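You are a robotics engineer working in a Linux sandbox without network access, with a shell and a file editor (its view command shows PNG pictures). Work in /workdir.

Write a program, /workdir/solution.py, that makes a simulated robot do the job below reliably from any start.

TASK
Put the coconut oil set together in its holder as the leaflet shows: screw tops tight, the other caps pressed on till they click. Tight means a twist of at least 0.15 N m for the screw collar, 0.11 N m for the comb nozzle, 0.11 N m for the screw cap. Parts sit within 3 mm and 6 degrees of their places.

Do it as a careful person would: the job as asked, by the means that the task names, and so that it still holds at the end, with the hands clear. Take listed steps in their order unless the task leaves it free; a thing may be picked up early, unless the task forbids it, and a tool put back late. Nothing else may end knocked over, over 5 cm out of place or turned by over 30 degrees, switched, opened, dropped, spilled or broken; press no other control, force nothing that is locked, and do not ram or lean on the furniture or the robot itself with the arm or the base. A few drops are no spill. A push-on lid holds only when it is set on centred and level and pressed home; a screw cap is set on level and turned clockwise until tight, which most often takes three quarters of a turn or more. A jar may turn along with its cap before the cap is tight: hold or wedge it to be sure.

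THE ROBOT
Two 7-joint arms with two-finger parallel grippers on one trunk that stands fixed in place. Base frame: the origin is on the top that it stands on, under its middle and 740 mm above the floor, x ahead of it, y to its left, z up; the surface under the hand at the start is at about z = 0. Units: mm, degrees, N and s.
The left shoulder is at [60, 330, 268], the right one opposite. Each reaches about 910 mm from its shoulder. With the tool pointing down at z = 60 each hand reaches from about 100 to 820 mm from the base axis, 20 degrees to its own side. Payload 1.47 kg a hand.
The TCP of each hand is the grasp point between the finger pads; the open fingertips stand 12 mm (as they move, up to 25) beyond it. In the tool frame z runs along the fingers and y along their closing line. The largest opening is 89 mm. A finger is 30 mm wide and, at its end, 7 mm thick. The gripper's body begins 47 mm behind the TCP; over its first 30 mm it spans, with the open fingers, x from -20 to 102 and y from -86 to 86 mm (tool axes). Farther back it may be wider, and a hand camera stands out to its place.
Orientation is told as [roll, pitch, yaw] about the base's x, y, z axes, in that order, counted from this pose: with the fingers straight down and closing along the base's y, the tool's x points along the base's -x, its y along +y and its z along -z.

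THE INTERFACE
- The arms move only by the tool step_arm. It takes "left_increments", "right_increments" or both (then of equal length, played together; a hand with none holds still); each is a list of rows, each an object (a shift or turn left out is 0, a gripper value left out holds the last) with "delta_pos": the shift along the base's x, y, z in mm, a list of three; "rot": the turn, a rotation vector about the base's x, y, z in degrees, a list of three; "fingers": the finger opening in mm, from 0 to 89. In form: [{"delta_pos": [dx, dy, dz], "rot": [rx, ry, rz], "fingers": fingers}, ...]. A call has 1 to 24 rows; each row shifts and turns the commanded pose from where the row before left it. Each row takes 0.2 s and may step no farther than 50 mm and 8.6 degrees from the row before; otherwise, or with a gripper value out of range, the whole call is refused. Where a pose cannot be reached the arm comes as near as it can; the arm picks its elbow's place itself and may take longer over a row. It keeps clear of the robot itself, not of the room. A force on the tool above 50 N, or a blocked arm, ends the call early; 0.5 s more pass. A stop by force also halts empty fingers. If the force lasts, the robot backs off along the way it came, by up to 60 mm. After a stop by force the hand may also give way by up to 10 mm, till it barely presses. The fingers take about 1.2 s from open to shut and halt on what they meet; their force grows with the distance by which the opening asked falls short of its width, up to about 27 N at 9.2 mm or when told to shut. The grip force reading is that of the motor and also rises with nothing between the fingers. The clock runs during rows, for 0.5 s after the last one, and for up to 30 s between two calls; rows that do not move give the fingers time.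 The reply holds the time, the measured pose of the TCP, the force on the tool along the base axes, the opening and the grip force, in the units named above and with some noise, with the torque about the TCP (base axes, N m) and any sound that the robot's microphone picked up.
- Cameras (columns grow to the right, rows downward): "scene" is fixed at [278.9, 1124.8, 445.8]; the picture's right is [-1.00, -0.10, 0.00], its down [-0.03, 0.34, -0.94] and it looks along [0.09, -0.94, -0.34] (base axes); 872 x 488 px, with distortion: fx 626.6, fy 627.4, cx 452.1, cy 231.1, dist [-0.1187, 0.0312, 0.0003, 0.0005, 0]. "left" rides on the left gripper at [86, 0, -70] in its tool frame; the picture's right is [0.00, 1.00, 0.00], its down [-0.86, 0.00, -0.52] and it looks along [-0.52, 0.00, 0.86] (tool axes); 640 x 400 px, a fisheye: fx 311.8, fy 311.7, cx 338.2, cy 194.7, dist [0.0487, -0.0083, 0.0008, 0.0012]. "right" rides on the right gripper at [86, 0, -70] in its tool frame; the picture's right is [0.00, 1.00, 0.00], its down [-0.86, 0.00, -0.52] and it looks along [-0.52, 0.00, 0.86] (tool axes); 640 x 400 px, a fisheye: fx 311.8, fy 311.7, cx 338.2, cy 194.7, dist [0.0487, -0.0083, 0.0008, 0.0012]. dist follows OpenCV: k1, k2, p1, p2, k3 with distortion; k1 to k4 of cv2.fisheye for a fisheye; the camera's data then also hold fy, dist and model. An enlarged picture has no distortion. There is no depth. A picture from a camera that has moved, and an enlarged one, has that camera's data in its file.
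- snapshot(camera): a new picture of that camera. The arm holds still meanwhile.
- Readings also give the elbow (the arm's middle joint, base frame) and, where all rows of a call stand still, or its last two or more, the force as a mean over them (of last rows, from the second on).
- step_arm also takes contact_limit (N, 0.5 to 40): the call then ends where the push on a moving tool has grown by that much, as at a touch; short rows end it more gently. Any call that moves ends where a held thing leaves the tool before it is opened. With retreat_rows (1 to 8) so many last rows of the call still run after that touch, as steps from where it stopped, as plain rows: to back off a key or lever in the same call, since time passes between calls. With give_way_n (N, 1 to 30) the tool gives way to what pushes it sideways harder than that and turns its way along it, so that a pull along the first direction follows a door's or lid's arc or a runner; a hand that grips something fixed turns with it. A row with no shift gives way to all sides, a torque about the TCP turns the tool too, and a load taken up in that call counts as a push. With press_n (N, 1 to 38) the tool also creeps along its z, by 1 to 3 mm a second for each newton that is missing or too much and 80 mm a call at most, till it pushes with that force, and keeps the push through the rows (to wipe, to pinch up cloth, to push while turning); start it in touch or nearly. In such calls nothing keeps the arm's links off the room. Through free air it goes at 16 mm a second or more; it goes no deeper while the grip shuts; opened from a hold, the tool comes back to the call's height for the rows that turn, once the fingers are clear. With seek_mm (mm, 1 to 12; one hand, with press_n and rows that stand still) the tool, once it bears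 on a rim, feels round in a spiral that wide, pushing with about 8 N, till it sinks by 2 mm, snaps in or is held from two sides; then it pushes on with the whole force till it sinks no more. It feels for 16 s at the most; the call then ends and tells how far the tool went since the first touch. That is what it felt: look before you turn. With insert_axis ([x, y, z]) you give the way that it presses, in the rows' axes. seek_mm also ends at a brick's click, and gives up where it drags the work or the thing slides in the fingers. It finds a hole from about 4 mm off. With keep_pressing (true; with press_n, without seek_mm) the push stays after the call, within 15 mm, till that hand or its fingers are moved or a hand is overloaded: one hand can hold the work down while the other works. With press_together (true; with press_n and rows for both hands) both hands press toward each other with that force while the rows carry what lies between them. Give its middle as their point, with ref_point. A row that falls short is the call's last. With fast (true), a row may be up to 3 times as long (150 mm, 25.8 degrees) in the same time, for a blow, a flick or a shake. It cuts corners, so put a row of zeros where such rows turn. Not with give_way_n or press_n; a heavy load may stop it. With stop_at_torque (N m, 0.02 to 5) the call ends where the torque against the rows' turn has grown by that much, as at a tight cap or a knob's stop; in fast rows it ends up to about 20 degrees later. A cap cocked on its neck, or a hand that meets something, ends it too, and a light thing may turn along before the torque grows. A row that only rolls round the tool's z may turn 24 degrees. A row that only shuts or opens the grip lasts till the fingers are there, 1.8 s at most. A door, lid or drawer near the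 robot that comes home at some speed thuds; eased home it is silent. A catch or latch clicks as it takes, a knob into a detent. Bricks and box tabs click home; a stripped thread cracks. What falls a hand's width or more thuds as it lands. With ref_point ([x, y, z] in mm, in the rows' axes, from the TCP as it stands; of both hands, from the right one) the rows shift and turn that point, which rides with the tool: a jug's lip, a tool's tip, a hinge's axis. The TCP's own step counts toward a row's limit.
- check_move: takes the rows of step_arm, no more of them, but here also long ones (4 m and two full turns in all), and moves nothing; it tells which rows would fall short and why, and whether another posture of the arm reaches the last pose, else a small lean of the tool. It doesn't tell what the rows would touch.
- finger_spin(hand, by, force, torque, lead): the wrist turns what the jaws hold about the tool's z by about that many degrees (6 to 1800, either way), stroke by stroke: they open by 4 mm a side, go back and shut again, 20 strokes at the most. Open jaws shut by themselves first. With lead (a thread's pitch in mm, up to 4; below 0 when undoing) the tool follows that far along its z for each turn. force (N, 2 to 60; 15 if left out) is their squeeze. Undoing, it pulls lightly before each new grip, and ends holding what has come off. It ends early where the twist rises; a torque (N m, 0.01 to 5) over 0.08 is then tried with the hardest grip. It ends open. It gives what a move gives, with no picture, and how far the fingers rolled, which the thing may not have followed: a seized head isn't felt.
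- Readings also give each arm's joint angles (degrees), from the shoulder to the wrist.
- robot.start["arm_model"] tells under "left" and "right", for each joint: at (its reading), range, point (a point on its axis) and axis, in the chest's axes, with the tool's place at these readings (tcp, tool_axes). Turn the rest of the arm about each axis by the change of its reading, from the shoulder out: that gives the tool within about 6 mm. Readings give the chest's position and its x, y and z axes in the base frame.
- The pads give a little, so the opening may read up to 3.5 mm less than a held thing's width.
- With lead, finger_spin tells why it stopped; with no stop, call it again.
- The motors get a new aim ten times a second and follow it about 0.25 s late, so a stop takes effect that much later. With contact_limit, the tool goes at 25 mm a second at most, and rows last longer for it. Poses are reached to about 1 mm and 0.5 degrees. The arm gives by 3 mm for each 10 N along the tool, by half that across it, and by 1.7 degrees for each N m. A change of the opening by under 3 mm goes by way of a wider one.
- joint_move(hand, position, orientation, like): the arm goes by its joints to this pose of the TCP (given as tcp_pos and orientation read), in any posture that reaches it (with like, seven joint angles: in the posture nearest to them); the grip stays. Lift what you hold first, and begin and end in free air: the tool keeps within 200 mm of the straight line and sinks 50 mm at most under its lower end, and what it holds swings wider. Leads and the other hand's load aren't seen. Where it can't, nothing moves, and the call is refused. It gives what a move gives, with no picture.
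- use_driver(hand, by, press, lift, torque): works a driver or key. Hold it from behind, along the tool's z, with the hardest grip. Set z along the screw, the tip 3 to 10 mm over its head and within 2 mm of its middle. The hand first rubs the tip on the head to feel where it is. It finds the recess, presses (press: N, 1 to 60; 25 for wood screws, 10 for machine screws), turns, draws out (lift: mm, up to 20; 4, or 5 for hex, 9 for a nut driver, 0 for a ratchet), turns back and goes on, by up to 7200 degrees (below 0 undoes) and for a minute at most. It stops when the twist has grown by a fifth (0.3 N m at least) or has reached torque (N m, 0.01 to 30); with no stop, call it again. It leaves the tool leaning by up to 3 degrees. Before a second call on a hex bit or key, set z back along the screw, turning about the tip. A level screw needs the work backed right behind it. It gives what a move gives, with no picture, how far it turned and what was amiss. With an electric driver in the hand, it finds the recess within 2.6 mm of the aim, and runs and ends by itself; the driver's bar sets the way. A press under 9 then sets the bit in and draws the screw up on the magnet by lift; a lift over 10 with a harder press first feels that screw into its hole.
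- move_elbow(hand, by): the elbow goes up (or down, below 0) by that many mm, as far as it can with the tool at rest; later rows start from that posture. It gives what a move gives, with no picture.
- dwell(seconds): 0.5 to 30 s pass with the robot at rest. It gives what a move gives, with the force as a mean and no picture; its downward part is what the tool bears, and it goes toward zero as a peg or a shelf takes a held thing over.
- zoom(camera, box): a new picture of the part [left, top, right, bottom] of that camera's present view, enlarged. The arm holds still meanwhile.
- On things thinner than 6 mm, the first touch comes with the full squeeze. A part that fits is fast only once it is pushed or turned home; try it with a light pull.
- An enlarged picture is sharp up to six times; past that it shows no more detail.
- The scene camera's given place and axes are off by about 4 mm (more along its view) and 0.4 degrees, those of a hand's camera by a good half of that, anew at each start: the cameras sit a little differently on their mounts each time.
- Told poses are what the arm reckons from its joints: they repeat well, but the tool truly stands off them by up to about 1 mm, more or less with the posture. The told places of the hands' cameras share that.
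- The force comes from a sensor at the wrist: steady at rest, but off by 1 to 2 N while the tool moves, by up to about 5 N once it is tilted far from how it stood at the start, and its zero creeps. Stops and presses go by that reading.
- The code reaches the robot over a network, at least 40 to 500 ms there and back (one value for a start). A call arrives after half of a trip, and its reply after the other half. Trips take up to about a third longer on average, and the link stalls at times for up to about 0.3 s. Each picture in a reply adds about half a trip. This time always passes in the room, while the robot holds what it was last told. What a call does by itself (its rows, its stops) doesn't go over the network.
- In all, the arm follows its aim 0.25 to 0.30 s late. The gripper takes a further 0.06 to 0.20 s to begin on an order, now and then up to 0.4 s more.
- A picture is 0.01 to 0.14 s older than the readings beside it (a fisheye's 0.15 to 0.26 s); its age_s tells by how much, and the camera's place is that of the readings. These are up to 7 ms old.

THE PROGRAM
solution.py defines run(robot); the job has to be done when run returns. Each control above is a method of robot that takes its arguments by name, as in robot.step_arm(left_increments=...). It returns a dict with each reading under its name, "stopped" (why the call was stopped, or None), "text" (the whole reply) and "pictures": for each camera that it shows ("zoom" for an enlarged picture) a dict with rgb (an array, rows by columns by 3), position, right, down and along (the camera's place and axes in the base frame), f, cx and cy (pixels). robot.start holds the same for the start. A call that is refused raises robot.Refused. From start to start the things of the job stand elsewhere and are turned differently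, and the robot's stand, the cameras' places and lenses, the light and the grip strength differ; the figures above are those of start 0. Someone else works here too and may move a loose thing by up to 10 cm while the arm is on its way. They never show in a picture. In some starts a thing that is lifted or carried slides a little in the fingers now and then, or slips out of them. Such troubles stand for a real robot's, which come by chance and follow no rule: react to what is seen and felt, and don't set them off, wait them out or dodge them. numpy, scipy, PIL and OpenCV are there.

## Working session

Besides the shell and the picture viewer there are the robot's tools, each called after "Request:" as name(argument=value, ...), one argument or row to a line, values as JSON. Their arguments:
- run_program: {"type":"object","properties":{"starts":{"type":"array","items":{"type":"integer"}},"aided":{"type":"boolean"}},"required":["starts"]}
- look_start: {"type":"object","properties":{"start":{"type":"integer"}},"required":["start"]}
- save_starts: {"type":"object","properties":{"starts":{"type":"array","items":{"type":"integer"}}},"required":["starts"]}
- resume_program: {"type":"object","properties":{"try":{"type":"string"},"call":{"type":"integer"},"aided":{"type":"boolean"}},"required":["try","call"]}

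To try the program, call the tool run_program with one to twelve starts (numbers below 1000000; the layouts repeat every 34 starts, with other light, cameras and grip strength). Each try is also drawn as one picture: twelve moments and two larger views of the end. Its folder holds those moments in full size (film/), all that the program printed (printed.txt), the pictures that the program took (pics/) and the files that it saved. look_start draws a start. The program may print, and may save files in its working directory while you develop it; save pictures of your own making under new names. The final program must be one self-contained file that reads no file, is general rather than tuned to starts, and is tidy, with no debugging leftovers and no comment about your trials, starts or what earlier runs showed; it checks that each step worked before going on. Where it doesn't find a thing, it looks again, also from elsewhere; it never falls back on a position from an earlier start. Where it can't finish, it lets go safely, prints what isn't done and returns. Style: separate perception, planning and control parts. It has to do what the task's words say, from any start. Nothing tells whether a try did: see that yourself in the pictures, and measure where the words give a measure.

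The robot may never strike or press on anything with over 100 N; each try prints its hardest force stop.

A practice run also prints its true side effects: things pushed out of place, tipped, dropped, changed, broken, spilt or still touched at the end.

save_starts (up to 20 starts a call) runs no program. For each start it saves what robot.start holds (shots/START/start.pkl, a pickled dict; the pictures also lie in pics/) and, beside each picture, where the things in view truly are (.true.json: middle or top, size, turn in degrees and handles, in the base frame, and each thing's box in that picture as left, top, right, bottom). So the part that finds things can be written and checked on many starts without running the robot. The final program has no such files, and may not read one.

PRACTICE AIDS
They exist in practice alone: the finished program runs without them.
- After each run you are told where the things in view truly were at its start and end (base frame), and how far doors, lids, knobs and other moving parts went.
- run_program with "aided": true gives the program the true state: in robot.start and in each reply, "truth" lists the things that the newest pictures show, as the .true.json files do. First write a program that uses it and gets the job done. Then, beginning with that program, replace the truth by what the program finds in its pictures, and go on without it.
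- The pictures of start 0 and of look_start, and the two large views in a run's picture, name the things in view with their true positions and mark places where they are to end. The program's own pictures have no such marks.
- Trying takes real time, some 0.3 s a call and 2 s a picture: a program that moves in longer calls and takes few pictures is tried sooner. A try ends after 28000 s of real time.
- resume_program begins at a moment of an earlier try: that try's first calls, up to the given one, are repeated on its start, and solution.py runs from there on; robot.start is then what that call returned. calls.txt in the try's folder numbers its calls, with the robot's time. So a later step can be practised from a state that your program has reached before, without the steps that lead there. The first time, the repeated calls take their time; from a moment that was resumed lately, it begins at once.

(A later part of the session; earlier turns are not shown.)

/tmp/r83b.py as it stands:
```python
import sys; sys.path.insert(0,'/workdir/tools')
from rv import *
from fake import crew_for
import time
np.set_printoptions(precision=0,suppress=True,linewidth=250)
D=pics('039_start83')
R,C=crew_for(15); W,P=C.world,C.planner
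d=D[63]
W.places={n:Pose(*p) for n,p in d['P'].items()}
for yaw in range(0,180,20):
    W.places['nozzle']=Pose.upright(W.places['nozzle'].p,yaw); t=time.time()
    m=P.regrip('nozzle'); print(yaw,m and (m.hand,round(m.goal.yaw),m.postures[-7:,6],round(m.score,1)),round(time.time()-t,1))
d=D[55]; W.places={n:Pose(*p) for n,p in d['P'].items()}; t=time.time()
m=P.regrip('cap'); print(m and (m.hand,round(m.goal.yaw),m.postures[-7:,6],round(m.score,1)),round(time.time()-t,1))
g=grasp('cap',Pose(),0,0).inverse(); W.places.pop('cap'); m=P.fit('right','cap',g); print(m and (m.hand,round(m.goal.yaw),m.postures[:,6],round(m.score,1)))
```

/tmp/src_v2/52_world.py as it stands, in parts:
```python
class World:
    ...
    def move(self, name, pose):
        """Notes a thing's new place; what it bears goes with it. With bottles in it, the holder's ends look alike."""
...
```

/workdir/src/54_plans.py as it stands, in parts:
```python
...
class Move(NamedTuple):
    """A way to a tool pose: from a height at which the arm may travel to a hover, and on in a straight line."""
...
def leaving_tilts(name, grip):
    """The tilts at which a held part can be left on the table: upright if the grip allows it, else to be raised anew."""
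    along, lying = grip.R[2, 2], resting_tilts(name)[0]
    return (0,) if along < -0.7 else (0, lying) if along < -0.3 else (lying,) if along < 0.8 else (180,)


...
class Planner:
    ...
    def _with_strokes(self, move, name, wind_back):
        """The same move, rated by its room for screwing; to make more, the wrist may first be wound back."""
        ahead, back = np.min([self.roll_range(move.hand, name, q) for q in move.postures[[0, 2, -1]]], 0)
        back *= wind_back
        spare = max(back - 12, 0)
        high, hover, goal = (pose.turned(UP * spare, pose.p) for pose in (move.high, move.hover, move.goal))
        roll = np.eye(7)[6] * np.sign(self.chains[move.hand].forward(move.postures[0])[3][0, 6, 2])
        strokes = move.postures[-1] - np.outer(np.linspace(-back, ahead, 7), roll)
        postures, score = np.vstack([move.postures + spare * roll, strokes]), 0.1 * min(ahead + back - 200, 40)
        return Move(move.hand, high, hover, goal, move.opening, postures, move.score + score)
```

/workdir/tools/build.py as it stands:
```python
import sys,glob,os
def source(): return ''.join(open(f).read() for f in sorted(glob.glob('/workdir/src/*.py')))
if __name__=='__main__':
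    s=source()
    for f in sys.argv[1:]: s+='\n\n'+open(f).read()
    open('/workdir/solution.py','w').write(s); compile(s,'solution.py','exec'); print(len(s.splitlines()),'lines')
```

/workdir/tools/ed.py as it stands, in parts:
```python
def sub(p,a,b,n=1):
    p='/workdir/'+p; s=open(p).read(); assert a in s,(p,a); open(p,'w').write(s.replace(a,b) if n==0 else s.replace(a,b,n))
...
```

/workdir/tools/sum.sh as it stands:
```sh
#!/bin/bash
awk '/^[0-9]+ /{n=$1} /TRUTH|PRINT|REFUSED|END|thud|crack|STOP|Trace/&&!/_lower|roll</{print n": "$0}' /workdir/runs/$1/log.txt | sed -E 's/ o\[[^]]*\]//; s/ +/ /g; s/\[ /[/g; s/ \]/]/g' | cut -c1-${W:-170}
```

```bash
cd /workdir && python3 - <<'E'
import sys; sys.path.insert(0,'/workdir/tools')
from ed import *
p='src/54_plans.py'
sub(p,'''        postures, score = np.vstack([move.postures + spare * roll, strokes]), 0.1 * min(ahead + back - 200, 40)
        return Move(move.hand, high, hover, goal, move.opening, postures, move.score + score)
''','''        postures = np.vstack([move.postures + spare * roll, strokes])
        score = move.score + 12 * np.log2(np.clip(ahead + back, 3, 240) / 200)
        return Move(move.hand, high, hover, goal, move.opening, postures, score)
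''')
sub(p,'''can be left on the table: upright if the grip allows it, else to be raised anew.''','''can be left on the table: upright if the grip allows, else to be raised anew.''')
E
python3 tools/build.py; awk 'length>120{print FILENAME": "FNR}' src/*.py; python3 /tmp/r83b.py; time tools/both.sh tools/fake.py | cut -c1-150
```

```text
2786 lines
0 ('right', 13, array([ 75.,  87.,  99., 111., 123., 135., 147.]), np.float64(-8.3)) 1.7
20 ('right', 7, array([ 81.,  92., 103., 114., 125., 136., 147.]), np.float64(-12.2)) 2.0
40 ('right', 14, array([ 82.,  93., 104., 115., 126., 137., 148.]), np.float64(-11.2)) 2.3
60 ('right', 34, array([ 54.,  70.,  86., 102., 118., 134., 150.]), np.float64(-21.6)) 2.1
80 ('right', 106, array([-18.,  10.,  38.,  66.,  94., 122., 150.]), np.float64(-12.0)) 2.4
100 ('right', 100, array([-22.,   6.,  34.,  62.,  90., 118., 146.]), np.float64(-6.2)) 1.9
120 ('right', 107, array([-19.,   9.,  37.,  65.,  93., 121., 149.]), np.float64(-12.3)) 1.6
140 ('right', -14, array([102., 110., 118., 126., 134., 142., 150.]), np.float64(-23.7)) 1.0
160 ('right', 6, array([ 82.,  93., 104., 115., 126., 137., 148.]), np.float64(-13.8)) 1.1
('right', -15, array([116., 122., 128., 134., 140., 146., 152.]), np.float64(-38.4)) 3.5
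('right', -10, array([107., 108., 109., 110., 111.,  99., 107., 115., 123., 131., 139., 147.]), np.float64(-35.0))
0 moves 30 9s
1 moves 48 13s
2 moves 33 12s
3 moves 37 14s
5 moves 40 16s
6 moves 45 13s
7 moves 46 17s
8 moves 31 12s
9 moves 33 12s
10 roller-pick-l:7/1s moves 44 13s
11 moves 43 12s
12 moves 30 11s
13 moves 52 15s
14 moves 25 6s
15 cap-put-l:10/6s moves 83 33s
16 moves 46 13s
17 moves 48 16s
18 moves 34 12s
19 moves 40 16s
20 moves 33 12s
21 moves 36 14s
22 moves 65 22s
23 moves 44 14s
24 moves 30 11s
25 button-put-l:5/4s moves 63 23s
26 moves 39 10s
27 button-pick-l:7/2s hood-pick-l:7/2s moves 77 28s
28 blue-put-l:3/7s moves 34 18s
29 moves 39 11s
30 moves 50 13s
31 moves 27 9s
32 moves 41 9s
33 moves 53 15s
real	4m11.898s
user	7m48.012s
sys	0m0.852s
```

```bash
cd /workdir && python3 tools/build.py tools/dbg.py
```

```text
2870 lines
```

Request:
run_program(
  starts=[83,62,63,64,65,66,67,81,93,95],
  aided=true,
)

```text
start 83: the program ran to its end; ended at 1118 s after 606 calls; force stops 0; side effects: none; picture: runs/040_start83/film.png
truly, at the start (base frame, mm): marble bottle holder middle [184.0, 257.0, 16.0], turned -142.0 degrees; brown square bottle middle [407.0, 315.0, 44.0], turned 106.0 degrees; white square bottle middle [514.0, 276.0, 49.0], turned -118.0 degrees; blue square bottle middle [552.0, 442.0, 36.0], turned 35.0 degrees; pump middle [160.0, -31.0, 50.0], turned -135.0 degrees; screw collar middle [32.0, -155.0, 10.0], turned -2.0 degrees; pump button middle [192.0, 131.0, 8.0], turned 50.0 degrees; pump hood middle [232.0, 3.0, 17.0], turned 103.0 degrees; comb nozzle middle [403.0, 209.0, 36.0], turned -118.0 degrees; tip cap middle [340.0, 152.0, 8.0], turned -52.0 degrees; roller ball insert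 middle [297.0, -19.0, 10.0], turned -51.0 degrees; leaflet middle [464.0, -88.0, 133.0], turned -129.0 degrees
truly, at the end (base frame, mm): marble bottle holder middle [184.0, 257.0, 16.0], turned -142.0 degrees; brown square bottle middle [248.0, 308.0, 52.0], turned 38.0 degrees; white square bottle middle [184.0, 257.0, 57.0], turned 127.0 degrees; blue square bottle middle [123.0, 209.0, 44.0], turned -143.0 degrees; screw collar middle [248.0, 308.0, 95.0], turned 65.0 degrees; pump hood middle [248.0, 308.0, 117.0], turned -138.0 degrees; comb nozzle middle [180.0, 255.0, 131.0], turned -156.0 degrees; tip cap middle [184.0, 257.0, 165.0], turned -93.0 degrees; screw cap middle [123.0, 209.0, 83.0], turned -106.0 degrees; leaflet middle [464.0, -88.0, 133.0], turned -129.0 degrees
screw cap: the wrist has no room to turn it
screw cap: the wrist has no room to turn it
screw cap: the wrist has no room to turn it
comb nozzle: the wrist has no room to turn it
comb nozzle: the wrist has no room to turn it
comb nozzle: the wrist has no room to turn it
comb nozzle: the wrist has no room to turn it
The set is put together.

start 62: the program ran to its end; ended at 787 s after 440 calls; force stops 0; side effects: none; picture: runs/040_start62/film.png
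truly, at the start (base frame, mm): marble bottle holder middle [445.0, -180.0, 16.0], turned -8.0 degrees; brown square bottle middle [370.0, -19.0, 44.0], turned -38.0 degrees; white square bottle middle [327.0, -285.0, 49.0], turned -126.0 degrees; blue square bottle middle [122.0, -125.0, 36.0], turned -167.0 degrees; pump middle [526.0, -335.0, 50.0], turned -45.0 degrees; screw collar middle [595.0, -282.0, 10.0], turned -29.0 degrees; pump button middle [314.0, -387.0, 8.0], turned -79.0 degrees; pump hood middle [736.0, -443.0, 17.0], turned -125.0 degrees; comb nozzle middle [269.0, -37.0, 36.0], turned 163.0 degrees; tip cap middle [78.0, -40.0, 8.0], turned 154.0 degrees; roller ball insert middle [412.0, -400.0, 10.0], turned -48.0 degrees; screw cap middle [456.0, -543.0, 15.0], turned 18.0 degrees; leaflet middle [573.0, 5.0, 133.0], turned -46.0 degrees
truly, at the end (base frame, mm): marble bottle holder middle [445.0, -180.0, 16.0], turned -8.0 degrees; brown square bottle middle [363.0, -169.0, 52.0], turned -98.0 degrees; white square bottle middle [445.0, -180.0, 57.0], turned -99.0 degrees; blue square bottle middle [522.0, -191.0, 44.0], turned 170.0 degrees; screw collar middle [363.0, -169.0, 95.0], turned 54.0 degrees; pump hood middle [363.0, -169.0, 117.0], turned -79.0 degrees; comb nozzle middle [445.0, -184.0, 131.0], turned -86.0 degrees; tip cap middle [445.0, -180.0, 165.0], turned -131.0 degrees; screw cap middle [522.0, -191.0, 83.0], turned -161.0 degrees; leaflet middle [573.0, 5.0, 133.0], turned -46.0 degrees
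blue bottle: it slipped out of the fingers
screw cap: it came down on a rim
The set is put together.

start 63: the program ran to its end; ended at 643 s after 336 calls; force stops 0; side effects: none; picture: runs/040_start63/film.png
truly, at the start (base frame, mm): marble bottle holder middle [385.0, 313.0, 16.0], turned -67.0 degrees; brown square bottle middle [499.0, 186.0, 44.0], turned 138.0 degrees; white square bottle middle [276.0, 223.0, 49.0], turned 45.0 degrees; blue square bottle middle [590.0, 239.0, 36.0], turned 123.0 degrees; pump middle [231.0, 40.0, 50.0], turned -135.0 degrees; screw collar middle [411.0, 74.0, 10.0], turned -47.0 degrees; pump button middle [95.0, 69.0, 8.0], turned -78.0 degrees; pump hood middle [273.0, 102.0, 17.0], turned -144.0 degrees; comb nozzle middle [771.0, 340.0, 36.0], turned 123.0 degrees; tip cap middle [534.0, 460.0, 8.0], turned -57.0 degrees; roller ball insert middle [312.0, 162.0, 10.0], turned 14.0 degrees; screw cap middle [53.0, 186.0, 15.0], turned -130.0 degrees; leaflet middle [536.0, -6.0, 133.0], turned -133.0 degrees
truly, at the end (base frame, mm): marble bottle holder middle [385.0, 313.0, 16.0], turned -67.0 degrees; brown square bottle middle [353.0, 389.0, 52.0], turned -158.0 degrees; white square bottle middle [385.0, 313.0, 57.0], turned 22.0 degrees; blue square bottle middle [415.0, 241.0, 44.0], turned -69.0 degrees; pump middle [353.0, 389.0, 79.0], turned -73.0 degrees; screw collar middle [353.0, 389.0, 95.0], turned 90.0 degrees; pump button middle [353.0, 389.0, 122.0], turned -101.0 degrees; pump hood middle [353.0, 389.0, 117.0], turned -41.0 degrees; comb nozzle middle [388.0, 311.0, 131.0], turned -42.0 degrees; tip cap middle [385.0, 313.0, 165.0], turned -82.0 degrees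; roller ball insert middle [415.0, 241.0, 84.0], turned 6.0 degrees; screw cap middle [415.0, 241.0, 83.0], turned 34.0 degrees
The set is put together.

start 64: the program ran to its end; ended at 577 s after 350 calls; force stops 0; side effects: none; picture: runs/040_start64/film.png
truly, at the start (base frame, mm): marble bottle holder middle [337.0, 248.0, 16.0], turned -137.0 degrees; brown square bottle middle [257.0, 337.0, 44.0], turned -28.0 degrees; white square bottle middle [441.0, 127.0, 49.0], turned 31.0 degrees; blue square bottle middle [253.0, 427.0, 36.0], turned -146.0 degrees; pump middle [231.0, 40.0, 50.0], turned -135.0 degrees; screw collar middle [335.0, 111.0, 10.0], turned 120.0 degrees; pump button middle [170.0, 85.0, 8.0], turned -84.0 degrees; pump hood middle [207.0, 262.0, 17.0], turned -123.0 degrees; comb nozzle middle [526.0, 318.0, 36.0], turned -41.0 degrees; tip cap middle [402.0, 189.0, 8.0], turned -32.0 degrees; roller ball insert middle [23.0, -83.0, 10.0], turned -40.0 degrees; screw cap middle [223.0, 110.0, 15.0], turned -165.0 degrees; leaflet middle [540.0, 4.0, 133.0], turned -133.0 degrees
truly, at the end (base frame, mm): marble bottle holder middle [337.0, 248.0, 16.0], turned -137.0 degrees; brown square bottle middle [398.0, 303.0, 52.0], turned -47.0 degrees; white square bottle middle [337.0, 248.0, 57.0], turned 42.0 degrees; blue square bottle middle [280.0, 195.0, 44.0], turned 41.0 degrees; pump middle [397.0, 304.0, 79.0], turned -86.0 degrees; screw collar middle [398.0, 303.0, 95.0], turned -68.0 degrees; pump button middle [397.0, 304.0, 122.0], turned -26.0 degrees; pump hood middle [398.0, 303.0, 117.0], turned -174.0 degrees; comb nozzle middle [336.0, 251.0, 131.0], turned 108.0 degrees;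 tip cap middle [337.0, 248.0, 165.0], turned 26.0 degrees; screw cap middle [280.0, 195.0, 83.0], turned -46.0 degrees
The set is put together.

start 65: the program ran to its end; ended at 600 s after 311 calls; force stops 0; side effects: none; picture: runs/040_start65/film.png
truly, at the start (base frame, mm): marble bottle holder middle [357.0, -205.0, 16.0], turned -48.0 degrees; brown square bottle middle [199.0, -83.0, 44.0], turned 101.0 degrees; white square bottle middle [204.0, -185.0, 49.0], turned 133.0 degrees; blue square bottle middle [327.0, 73.0, 36.0], turned 158.0 degrees; pump middle [526.0, -335.0, 50.0], turned -45.0 degrees; screw collar middle [670.0, -476.0, 10.0], turned 22.0 degrees; pump button middle [468.0, -201.0, 8.0], turned -52.0 degrees; pump hood middle [217.0, -300.0, 17.0], turned -11.0 degrees; comb nozzle middle [375.0, -70.0, 36.0], turned 82.0 degrees; tip cap middle [92.0, -83.0, 8.0], turned -1.0 degrees; roller ball insert middle [369.0, -485.0, 10.0], turned -17.0 degrees; screw cap middle [470.0, -392.0, 15.0], turned -58.0 degrees; leaflet middle [582.0, -61.0, 133.0], turned -45.0 degrees
truly, at the end (base frame, mm): marble bottle holder middle [357.0, -205.0, 16.0], turned -48.0 degrees; brown square bottle middle [302.0, -145.0, 52.0], turned 131.0 degrees; white square bottle middle [356.0, -206.0, 57.0], turned 131.0 degrees; blue square bottle middle [408.0, -264.0, 44.0], turned -49.0 degrees; pump middle [302.0, -145.0, 79.0], turned -39.0 degrees; screw collar middle [302.0, -145.0, 95.0], turned -152.0 degrees; pump button middle [302.0, -145.0, 122.0], turned -70.0 degrees; pump hood middle [302.0, -145.0, 117.0], turned -48.0 degrees; comb nozzle middle [353.0, -204.0, 131.0], turned 157.0 degrees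; tip cap middle [356.0, -206.0, 165.0], turned -60.0 degrees; roller ball insert middle [408.0, -264.0, 84.0], turned 24.0 degrees; screw cap middle [408.0, -264.0, 83.0], turned 81.0 degrees; leaflet middle [582.0, -61.0, 133.0], turned -45.0 degrees
The set is put together.

start 66: the program ran to its end; ended at 556 s after 318 calls; force stops 0; side effects: none; picture: runs/040_start66/film.png
truly, at the start (base frame, mm): marble bottle holder middle [350.0, -299.0, 16.0], turned -122.0 degrees; brown square bottle middle [273.0, -214.0, 44.0], turned -82.0 degrees; white square bottle middle [85.0, -124.0, 49.0], turned -131.0 degrees; blue square bottle middle [86.0, 85.0, 36.0], turned -101.0 degrees; pump middle [526.0, -335.0, 50.0], turned -45.0 degrees; screw collar middle [691.0, -508.0, 10.0], turned 118.0 degrees; pump button middle [471.0, -180.0, 8.0], turned 52.0 degrees; pump hood middle [549.0, -641.0, 17.0], turned -144.0 degrees; comb nozzle middle [203.0, -181.0, 36.0], turned -12.0 degrees; tip cap middle [310.0, -154.0, 8.0], turned -55.0 degrees; roller ball insert middle [563.0, -283.0, 10.0], turned 15.0 degrees; screw cap middle [313.0, -95.0, 15.0], turned -30.0 degrees; leaflet middle [616.0, -112.0, 133.0], turned -44.0 degrees
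truly, at the end (base frame, mm): marble bottle holder middle [350.0, -299.0, 16.0], turned -122.0 degrees; brown square bottle middle [395.0, -229.0, 52.0], turned -33.0 degrees; white square bottle middle [351.0, -299.0, 57.0], turned -123.0 degrees; blue square bottle middle [309.0, -365.0, 44.0], turned -124.0 degrees; pump middle [395.0, -229.0, 79.0], turned -38.0 degrees; screw collar middle [395.0, -229.0, 95.0], turned -80.0 degrees; pump button middle [395.0, -229.0, 122.0], turned 94.0 degrees; pump hood middle [395.0, -229.0, 117.0], turned -93.0 degrees; comb nozzle middle [351.0, -295.0, 131.0], turned 81.0 degrees; tip cap middle [351.0, -299.0, 165.0], turned -76.0 degrees; roller ball insert middle [309.0, -365.0, 84.0], turned 146.0 degrees; screw cap middle [309.0, -365.0, 83.0], turned 40.0 degrees; leaflet middle [616.0, -112.0, 133.0], turned -44.0 degrees
The set is put together.

start 67: the program ran to its end; ended at 1918 s after 677 calls; force stops 0; side effects: none; picture: runs/040_start67/film.png
truly, at the start (base frame, mm): marble bottle holder middle [301.0, -252.0, 16.0], turned -159.0 degrees; brown square bottle middle [215.0, -35.0, 44.0], turned 75.0 degrees; white square bottle middle [58.0, 128.0, 49.0], turned 167.0 degrees; blue square bottle middle [70.0, -114.0, 36.0], turned -16.0 degrees; pump middle [526.0, -335.0, 50.0], turned -45.0 degrees; screw collar middle [637.0, -262.0, 10.0], turned -103.0 degrees; pump button middle [363.0, -387.0, 8.0], turned 108.0 degrees; pump hood middle [412.0, -416.0, 17.0], turned 137.0 degrees; comb nozzle middle [268.0, 32.0, 36.0], turned 135.0 degrees; tip cap middle [191.0, 44.0, 8.0], turned 165.0 degrees; roller ball insert middle [347.0, -427.0, 10.0], turned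 -75.0 degrees; screw cap middle [472.0, -427.0, 15.0], turned -18.0 degrees; leaflet middle [559.0, 15.0, 133.0], turned -47.0 degrees
truly, at the end (base frame, mm): marble bottle holder middle [301.0, -252.0, 16.0], turned -159.0 degrees; brown square bottle middle [378.0, -222.0, 52.0], turned 21.0 degrees; white square bottle middle [301.0, -252.0, 57.0], turned -159.0 degrees; blue square bottle middle [-26.0, -27.0, 14.0], turned -25.0 degrees; pump middle [526.0, -335.0, 50.0], turned -45.0 degrees; screw collar middle [637.0, -262.0, 10.0], turned -103.0 degrees; pump button middle [363.0, -387.0, 8.0], turned 108.0 degrees; pump hood middle [412.0, -416.0, 17.0], turned 137.0 degrees; comb nozzle middle [268.0, 32.0, 36.0], turned 135.0 degrees; tip cap middle [191.0, 44.0, 8.0], turned 165.0 degrees; roller ball insert middle [347.0, -427.0, 10.0], turned -75.0 degrees; screw cap middle [472.0, -427.0, 15.0], turned -18.0 degrees
blue bottle: it slipped out of the fingers
blue bottle: the fingers did not get it
blue bottle: the fingers did not get it
blue bottle: the fingers did not get it
the right arm finds no way
blue bottle: it is not where it was
Giving up: the blue bottle is not to be found
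Not done: blue bottle, pump, roller ball insert, screw cap, screw collar, comb nozzle, tip cap, pump button, pump hood

start 81: the program ran to its end; ended at 768 s after 378 calls; force stops 0; side effects: none; picture: runs/040_start81/film.png
truly, at the start (base frame, mm): marble bottle holder middle [236.0, 202.0, 16.0], turned 21.0 degrees; brown square bottle middle [403.0, 331.0, 44.0], turned 143.0 degrees; white square bottle middle [626.0, 150.0, 49.0], turned 48.0 degrees; blue square bottle middle [513.0, 216.0, 36.0], turned 34.0 degrees; pump middle [160.0, -31.0, 50.0], turned -135.0 degrees; screw collar middle [287.0, -15.0, 10.0], turned -49.0 degrees; pump button middle [123.0, -169.0, 8.0], turned 101.0 degrees; pump hood middle [23.0, 170.0, 17.0], turned 41.0 degrees; comb nozzle middle [311.0, 438.0, 36.0], turned -50.0 degrees; tip cap middle [384.0, 175.0, 8.0], turned 97.0 degrees; roller ball insert middle [373.0, 123.0, 10.0], turned 75.0 degrees; screw cap middle [47.0, 65.0, 15.0], turned -140.0 degrees; leaflet middle [459.0, -57.0, 133.0], turned -134.0 degrees
truly, at the end (base frame, mm): marble bottle holder middle [236.0, 202.0, 16.0], turned 21.0 degrees; brown square bottle middle [160.0, 173.0, 52.0], turned 110.0 degrees; white square bottle middle [236.0, 202.0, 57.0], turned -70.0 degrees; blue square bottle middle [309.0, 229.0, 44.0], turned 19.0 degrees; screw collar middle [160.0, 173.0, 95.0], turned -80.0 degrees; pump hood middle [160.0, 173.0, 117.0], turned 76.0 degrees; comb nozzle middle [236.0, 205.0, 131.0], turned 101.0 degrees; tip cap middle [236.0, 202.0, 165.0], turned 119.0 degrees; screw cap middle [309.0, 229.0, 83.0], turned -42.0 degrees; leaflet middle [459.0, -57.0, 133.0], turned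 -134.0 degrees
The set is put together.

start 93: the program ran to its end; ended at 747 s after 416 calls; force stops 0; side effects: none; picture: runs/040_start93/film.png
truly, at the start (base frame, mm): marble bottle holder middle [128.0, -94.0, 16.0], turned -97.0 degrees; brown square bottle middle [162.0, 228.0, 44.0], turned -112.0 degrees; white square bottle middle [482.0, 315.0, 49.0], turned 16.0 degrees; blue square bottle middle [288.0, 221.0, 36.0], turned -9.0 degrees; pump middle [285.0, -259.0, 50.0], turned -90.0 degrees; screw collar middle [286.0, -473.0, 10.0], turned 12.0 degrees; pump button middle [354.0, -191.0, 8.0], turned -79.0 degrees; pump hood middle [17.0, -189.0, 17.0], turned -57.0 degrees; comb nozzle middle [276.0, 124.0, 36.0], turned -118.0 degrees; tip cap middle [227.0, 157.0, 8.0], turned -17.0 degrees; roller ball insert middle [241.0, -126.0, 10.0], turned -27.0 degrees; leaflet middle [504.0, -98.0, 133.0], turned -95.0 degrees
truly, at the end (base frame, mm): marble bottle holder middle [128.0, -94.0, 16.0], turned -97.0 degrees; brown square bottle middle [138.0, -13.0, 52.0], turned -98.0 degrees; white square bottle middle [128.0, -94.0, 57.0], turned -98.0 degrees; blue square bottle middle [118.0, -171.0, 44.0], turned -8.0 degrees; pump middle [138.0, -13.0, 79.0], turned -30.0 degrees; screw collar middle [138.0, -13.0, 95.0], turned -113.0 degrees; pump button middle [138.0, -13.0, 122.0], turned 19.0 degrees; pump hood middle [138.0, -13.0, 117.0], turned 84.0 degrees; comb nozzle middle [131.0, -92.0, 131.0], turned 39.0 degrees; tip cap middle [128.0, -94.0, 165.0], turned -22.0 degrees; roller ball insert middle [118.0, -171.0, 84.0], turned -5.0 degrees; screw cap middle [118.0, -171.0, 83.0], turned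 -130.0 degrees; leaflet middle [504.0, -98.0, 133.0], turned -95.0 degrees
screw cap: the right hand fell short of its aim
screw cap: the right hand fell short of its aim
screw cap: the right hand fell short of its aim
screw cap: the right hand fell short of its aim
The set is put together.

start 95: the program ran to its end; ended at 829 s after 426 calls; force stops 0; side effects: none; picture: runs/040_start95/film.png
truly, at the start (base frame, mm): marble bottle holder middle [349.0, 243.0, 16.0], turned -137.0 degrees; brown square bottle middle [258.0, 404.0, 44.0], turned -94.0 degrees; white square bottle middle [703.0, 301.0, 49.0], turned 34.0 degrees; blue square bottle middle [427.0, 202.0, 36.0], turned 4.0 degrees; pump middle [231.0, 40.0, 50.0], turned -135.0 degrees; screw collar middle [285.0, -88.0, 10.0], turned 63.0 degrees; pump button middle [48.0, 95.0, 8.0], turned 56.0 degrees; pump hood middle [146.0, 175.0, 17.0], turned -150.0 degrees; comb nozzle middle [326.0, 107.0, 36.0], turned -55.0 degrees; tip cap middle [223.0, 327.0, 8.0], turned 85.0 degrees; roller ball insert middle [207.0, 220.0, 10.0], turned -167.0 degrees; screw cap middle [172.0, 79.0, 15.0], turned 12.0 degrees; leaflet middle [532.0, 106.0, 133.0], turned -134.0 degrees
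truly, at the end (base frame, mm): marble bottle holder middle [349.0, 243.0, 16.0], turned -137.0 degrees; brown square bottle middle [409.0, 298.0, 52.0], turned -138.0 degrees; white square bottle middle [349.0, 243.0, 57.0], turned -138.0 degrees; blue square bottle middle [292.0, 190.0, 44.0], turned -48.0 degrees; screw collar middle [409.0, 298.0, 95.0], turned -74.0 degrees; pump button middle [410.0, 299.0, 122.0], turned 125.0 degrees; pump hood middle [409.0, 298.0, 117.0], turned -78.0 degrees; comb nozzle middle [352.0, 244.0, 131.0], turned 15.0 degrees; tip cap middle [349.0, 243.0, 165.0], turned 24.0 degrees; roller ball insert middle [292.0, 190.0, 84.0], turned -51.0 degrees; screw cap middle [292.0, 190.0, 83.0], turned 168.0 degrees; leaflet middle [532.0, 106.0, 133.0], turned -134.0 degrees
The set is put together.
```

```bash
cd /workdir; W=165 tools/sum.sh 040_start67 | grep -v "REFUSED" | uniq -f1 -c | grep -v "moved \(brown\|white\)" | head -40; awk '/ pic[0-9]+$/{p=$NF; n=$1} /bears blue.* True/{print n,p,$0} /blue track<_aim_at<_grip sup/{print "      ",n,p,$0} /(fingers|line)<_grip/{print "      ",$0}' runs/040_start67/log.txt | cut -c1-170 | tail -24
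```

```text
      1 100: TRUTH moved blue [36. -88. 35.] -> [11. -66. 14.] [0.0, 28.0] -10.0
      1 101: PRINT blue bottle: it slipped out of the fingers
      1 110: TRUTH moved blue [11. -66. 14.] -> [2. -58. 14.] [0.0, 28.0] -10.0
      1 113: PRINT blue bottle: the fingers did not get it
      1 122: TRUTH moved blue [2. -58. 14.] -> [-9. -47. 14.] [0.0, 28.0] -10.0
      1 125: PRINT blue bottle: the fingers did not get it
      1 134: TRUTH moved blue [-9. -47. 14.] -> [-26. -27. 14.] [0.0, 28.0] -25.0
      1 137: PRINT blue bottle: the fingers did not get it
      1 219: PRINT the right arm finds no way
      1 405: PRINT blue bottle: it is not where it was
      1 675: PRINT Giving up: the blue bottle is not to be found
      1 677: PRINT Not done: blue bottle, pump, roller ball insert, screw cap, screw collar, comb nozzle, tip cap, pump button, pump hood
      1 677: END calls 677 pics 486 cpu 1230 real 2996 MB 274
       63 100s step_ r line<_grip<take p[ 57.9 127.7  81.6] o[  0.1 -15.1 166.9] F[-0.5  0.2 -0.2] Mz 0.02 w 49.6
       64 102s step_ r fingers<_grip<take p[ 58.1 127.8  81.9] o[  0.1 -15.1 166.9] F[-0.4  0.2 -0.1] Mz 0.01 w 36.0
       78 134s step_ r line<_grip<take p[367.1 -68.8  78.5] o[   0.1   -0.2 -150. ] F[0.1 0.1 0.1] Mz 0.01 w 50.3
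       79 136s step_ r fingers<_grip<take p[367.1 -68.9  78.7] o[   0.1   -0.1 -150. ] F[-0.1  0.   0.3] Mz 0.00 w 36.0
       97 pic43    fit blue track<_aim_at<_grip sup 0.76/267 d[-0.1  0.2  0. ] r[ 0.   0.  -0.1] true[0.4 0.8 0. ] -0.2
       98 174s step_ l line<_grip<take p[  70.5 -114.4   60.9] o[ 0.1  0.  73.9] F[-0.6  0.   0.3] Mz 0.02 w 42.2
       99 175s step_ l fingers<_grip<take p[  70.6 -114.4   61. ] o[ 0.1  0.  73.9] F[-0.4  0.1  0.2] Mz 0.02 w 27.9
105 pic47    bears blue identify<_examine<search True sup 0.64/270 col 0.46 tilt 90 at[ 47.1 -73.1  14. ] true[36.1 -7.1 14. ] -0.3
       109 pic48    fit blue track<_aim_at<_grip sup 0.82/165 d[-0.6 -0.   0. ] r[0.  0.  0.3] true[18.2 31.6 14. ] -0.0
       110 196s step_ l line<_grip<take p[ 38.2 -91.9  26. ] o[  0.1  -0.1 109.7] F[-0.1  0.3  0.2] Mz 0.02 w 42.2
       111 198s step_ l fingers<_grip<take p[ 38.9 -92.   26.1] o[  0.1  -0.1 109.7] F[-0.2 -0.  -0. ] Mz 0.01 w 0.0
       112 200s step_ l fingers<_grip<take p[ 38.9 -92.   26.1] o[  0.1  -0.1 109.7] F[-0.3 -0.  -0.1] Mz 0.02 w 41.5
117 pic52    bears blue identify<_examine<search True sup 0.62/261 col 0.41 tilt 90 at[ 37.2 -65.1  14. ] true[35.2 -7.1 14. ] -0.3
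       121 pic53    fit blue track<_aim_at<_grip sup 0.65/180 d[-0.1  0.2  0. ] r[0. 0. 0.] true[18.5 30.9 14. ] -0.2
       122 219s step_ l line<_grip<take p[ 29.8 -86.5  29.6] o[ -0.1 -15.1 109.7] F[-0.2 -0.2 -0.1] Mz 0.00 w 41.5
       123 221s step_ l fingers<_grip<take p[ 29.8 -86.5  29.6] o[ -0.1 -15.1 109.7] F[-0.2 -0.2 -0. ] Mz 0.00 w 0.0
       124 223s step_ l fingers<_grip<take p[ 29.9 -86.5  29.6] o[ -0.1 -15.1 109.7] F[-0.4 -0.1 -0.1] Mz 0.00 w 41.5
129 pic57    bears blue identify<_examine<search True sup 0.50/267 col 0.51 tilt 90 at[ 26.7 -54.1  14. ] true[35.7 -7.1 14. ] -0.9
       133 pic58    fit blue track<_aim_at<_grip sup 0.51/269 d[-0.7 -0.2  0. ] r[-0.  0.  1.] true[ 8.9 34.9 14. ] 0.0
       134 243s step_ l line<_grip<take p[  0.1 -75.5  29.2] o[ -0.2 -15.   95.1] F[-0.2 -0.1 -0.3] Mz 0.01 w 73.4
       135 245s step_ l fingers<_grip<take p[  0.4 -74.6  29.3] o[ -0.2 -15.   95.1] F[ 0.  -0.2 -0.1] Mz 0.01 w 0.0
       136 247s step_ l fingers<_grip<take p[  0.5 -74.7  29.2] o[ -0.2 -15.   95.1] F[ 0.  -0.  -0.1] Mz 0.01 w 74.1
398 pic272    bears blue identify<_examine<search True sup 0.59/236 col 0.00 tilt 180 at[ 188.  -264.2  104. ] true[ 214.  -237.2  104. ] -43.6
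       404 pic273    fit blue track<_aim_at<_grip sup 0.26/239 d[-8.   3.9  0. ] r[-0.  -0.  -0.1] true[290.6 117.4 104. ] -43.7
```

```bash
cd /workdir && sed -n '/^97 /,/^137 /p' runs/040_start67/log.txt | grep -v "fit .*_anyhow" | cut -c1-175; rm -f view/a.png; S=0.5 C=4 python3 tools/rv.py 040_start67 43:blue 47 48:blue 52 53:blue 57 58:blue 62
```

```text
97 0s zoom l look<_look_at<_aim_at pic43
   fit blue track<_aim_at<_grip sup 0.76/267 d[-0.1  0.2  0. ] r[ 0.   0.  -0.1] true[0.4 0.8 0. ] -0.2
98 174s step_ l line<_grip<take p[  70.5 -114.4   60.9] o[ 0.1  0.  73.9] F[-0.6  0.   0.3] Mz 0.02 w 42.2
99 175s step_ l fingers<_grip<take p[  70.6 -114.4   61. ] o[ 0.1  0.  73.9] F[-0.4  0.1  0.2] Mz 0.02 w 27.9
100 177s step_ l _hovering<__exit__<take p[  70.6 -114.   182.8] o[ 0.1  0.1 73.9] F[-0.1 -0.1  0.1] Mz 0.02 w 0.0
   TRUTH moved blue [ 36. -88.  35.] -> [ 11. -66.  14.] [0.0, 28.0] -10.0
101 179s step_ l fingers<check_load<_hovering p[  70.7 -114.2  182.6] o[ 0.1  0.  73.9] F[-0.1 -0.3  0.1] Mz 0.01 w 50.0
PRINT blue bottle: it slipped out of the fingers
102 0s snaps s view<search<_find pic44
103 0s snaps l glance<view<search pic45
104 0s snaps r glance<view<search pic46
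   cand blue 0.83(23) 0.44(26) 0.36(492) 0.36(477)
105 0s zoom l look<_close_up<_examine pic47
   bears blue identify<_examine<search True sup 0.64/270 col 0.46 tilt 90 at[ 47.1 -73.1  14. ] true[36.1 -7.1 14. ] -0.3
106 187s step_ l fingers<take<_advance p[  70.7 -114.2  182.5] o[ 0.1  0.  73.9] F[-0.3  0.  -0. ] Mz 0.01 w 42.2
107 189s joint l _hop<joints<_reach p[ 38.6 -92.6 148.3] o[  0.1  -0.1 109.7] F[-0.1  0.5 -0.3] Mz 0.02 w 42.2 dq 5
108 193s step_ l line<_hovering<__enter__ p[ 38.8 -92.6  71.8] o[  0.1  -0.1 109.7] F[-0.2  0.1  0.4] Mz 0.02 w 42.2
109 0s zoom l look<_look_at<_aim_at pic48
   fit blue track<_aim_at<_grip sup 0.82/165 d[-0.6 -0.   0. ] r[0.  0.  0.3] true[18.2 31.6 14. ] -0.0
110 196s step_ l line<_grip<take p[ 38.2 -91.9  26. ] o[  0.1  -0.1 109.7] F[-0.1  0.3  0.2] Mz 0.02 w 42.2
   TRUTH moved blue [ 11. -66.  14.] -> [  2. -58.  14.] [0.0, 28.0] -10.0
111 198s step_ l fingers<_grip<take p[ 38.9 -92.   26.1] o[  0.1  -0.1 109.7] F[-0.2 -0.  -0. ] Mz 0.01 w 0.0
112 200s step_ l fingers<_grip<take p[ 38.9 -92.   26.1] o[  0.1  -0.1 109.7] F[-0.3 -0.  -0.1] Mz 0.02 w 41.5
113 202s step_ l _hovering<__exit__<take p[ 38.4 -91.7 148.8] o[  0.1   0.  109.7] F[ 0.  -0.3  0. ] Mz 0.02 w 41.5
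PRINT blue bottle: the fingers did not get it
114 0s snaps s view<search<_find pic49
115 0s snaps l glance<view<search pic50
116 0s snaps r glance<view<search pic51
   cand blue 0.78(23) 0.36(504) 0.36(489) 0.34(218)
117 0s zoom l look<_close_up<_examine pic52
   bears blue identify<_examine<search True sup 0.62/261 col 0.41 tilt 90 at[ 37.2 -65.1  14. ] true[35.2 -7.1 14. ] -0.3
118 210s step_ l fingers<take<_advance p[ 38.4 -91.7 148.5] o[  0.1  -0.1 109.7] F[ 0.2  0.1 -0.3] Mz 0.02 w 41.5
119 212s joint l _hop<joints<_reach p[ 33.4 -97.7 151.4] o[ -0.1 -15.1 109.7] F[0.6 0.1 0. ] Mz 0.04 w 41.5 dq 1
120 216s step_ l line<_hovering<__enter__ p[ 33.3 -97.9  73.3] o[ -0.1 -15.1 109.7] F[0.  0.5 0.2] Mz 0.02 w 41.5
121 0s zoom l look<_look_at<_aim_at pic53
   fit blue track<_aim_at<_grip sup 0.65/180 d[-0.1  0.2  0. ] r[0. 0. 0.] true[18.5 30.9 14. ] -0.2
122 219s step_ l line<_grip<take p[ 29.8 -86.5  29.6] o[ -0.1 -15.1 109.7] F[-0.2 -0.2 -0.1] Mz 0.00 w 41.5
   TRUTH moved blue [  2. -58.  14.] -> [ -9. -47.  14.] [0.0, 28.0] -10.0
123 221s step_ l fingers<_grip<take p[ 29.8 -86.5  29.6] o[ -0.1 -15.1 109.7] F[-0.2 -0.2 -0. ] Mz 0.00 w 0.0
124 223s step_ l fingers<_grip<take p[ 29.9 -86.5  29.6] o[ -0.1 -15.1 109.7] F[-0.4 -0.1 -0.1] Mz 0.00 w 41.5
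125 225s step_ l _hovering<__exit__<take p[ 33.8 -97.  151.5] o[ -0.1 -15.  109.7] F[-0.4  0.  -0.3] Mz 0.00 w 41.5
PRINT blue bottle: the fingers did not get it
126 0s snaps s view<search<_find pic54
127 0s snaps l glance<view<search pic55
128 0s snaps r glance<view<search pic56
   cand blue 0.64(26) 0.36(520) 0.36(504) 0.34(222)
129 0s zoom l look<_close_up<_examine pic57
   bears blue identify<_examine<search True sup 0.50/267 col 0.51 tilt 90 at[ 26.7 -54.1  14. ] true[35.7 -7.1 14. ] -0.9
130 234s step_ l fingers<take<_advance p[ 33.8 -97.3 151.2] o[ -0.1 -15.1 109.7] F[-0.2 -0.1 -0.3] Mz 0.00 w 73.4
131 235s joint l _hop<joints<_reach p[  0.9 -85.8 151.3] o[ -0.2 -14.9  94.1] F[-0.4 -0.1 -0.3] Mz -0.01 w 73.4 dq 1
132 240s step_ l line<_hovering<__enter__ p[  0.7 -85.5  67.2] o[ -0.2 -15.   94.1] F[-0.3 -0.1 -0.2] Mz 0.00 w 73.4
133 0s zoom l look<_look_at<_aim_at pic58
   fit blue track<_aim_at<_grip sup 0.51/269 d[-0.7 -0.2  0. ] r[-0.  0.  1.] true[ 8.9 34.9 14. ] 0.0
134 243s step_ l line<_grip<take p[  0.1 -75.5  29.2] o[ -0.2 -15.   95.1] F[-0.2 -0.1 -0.3] Mz 0.01 w 73.4
   TRUTH moved blue [ -9. -47.  14.] -> [-26. -27.  14.] [0.0, 28.0] -25.0
135 245s step_ l fingers<_grip<take p[  0.4 -74.6  29.3] o[ -0.2 -15.   95.1] F[ 0.  -0.2 -0.1] Mz 0.01 w 0.0
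136 247s step_ l fingers<_grip<take p[  0.5 -74.7  29.2] o[ -0.2 -15.   95.1] F[ 0.  -0.  -0.1] Mz 0.01 w 74.1
137 249s step_ l _hovering<__exit__<take p[  1.3 -85.9 151.6] o[ -0.2 -14.8  95.1] F[-0.1 -0.1  0.4] Mz 0.01 w 74.1
```

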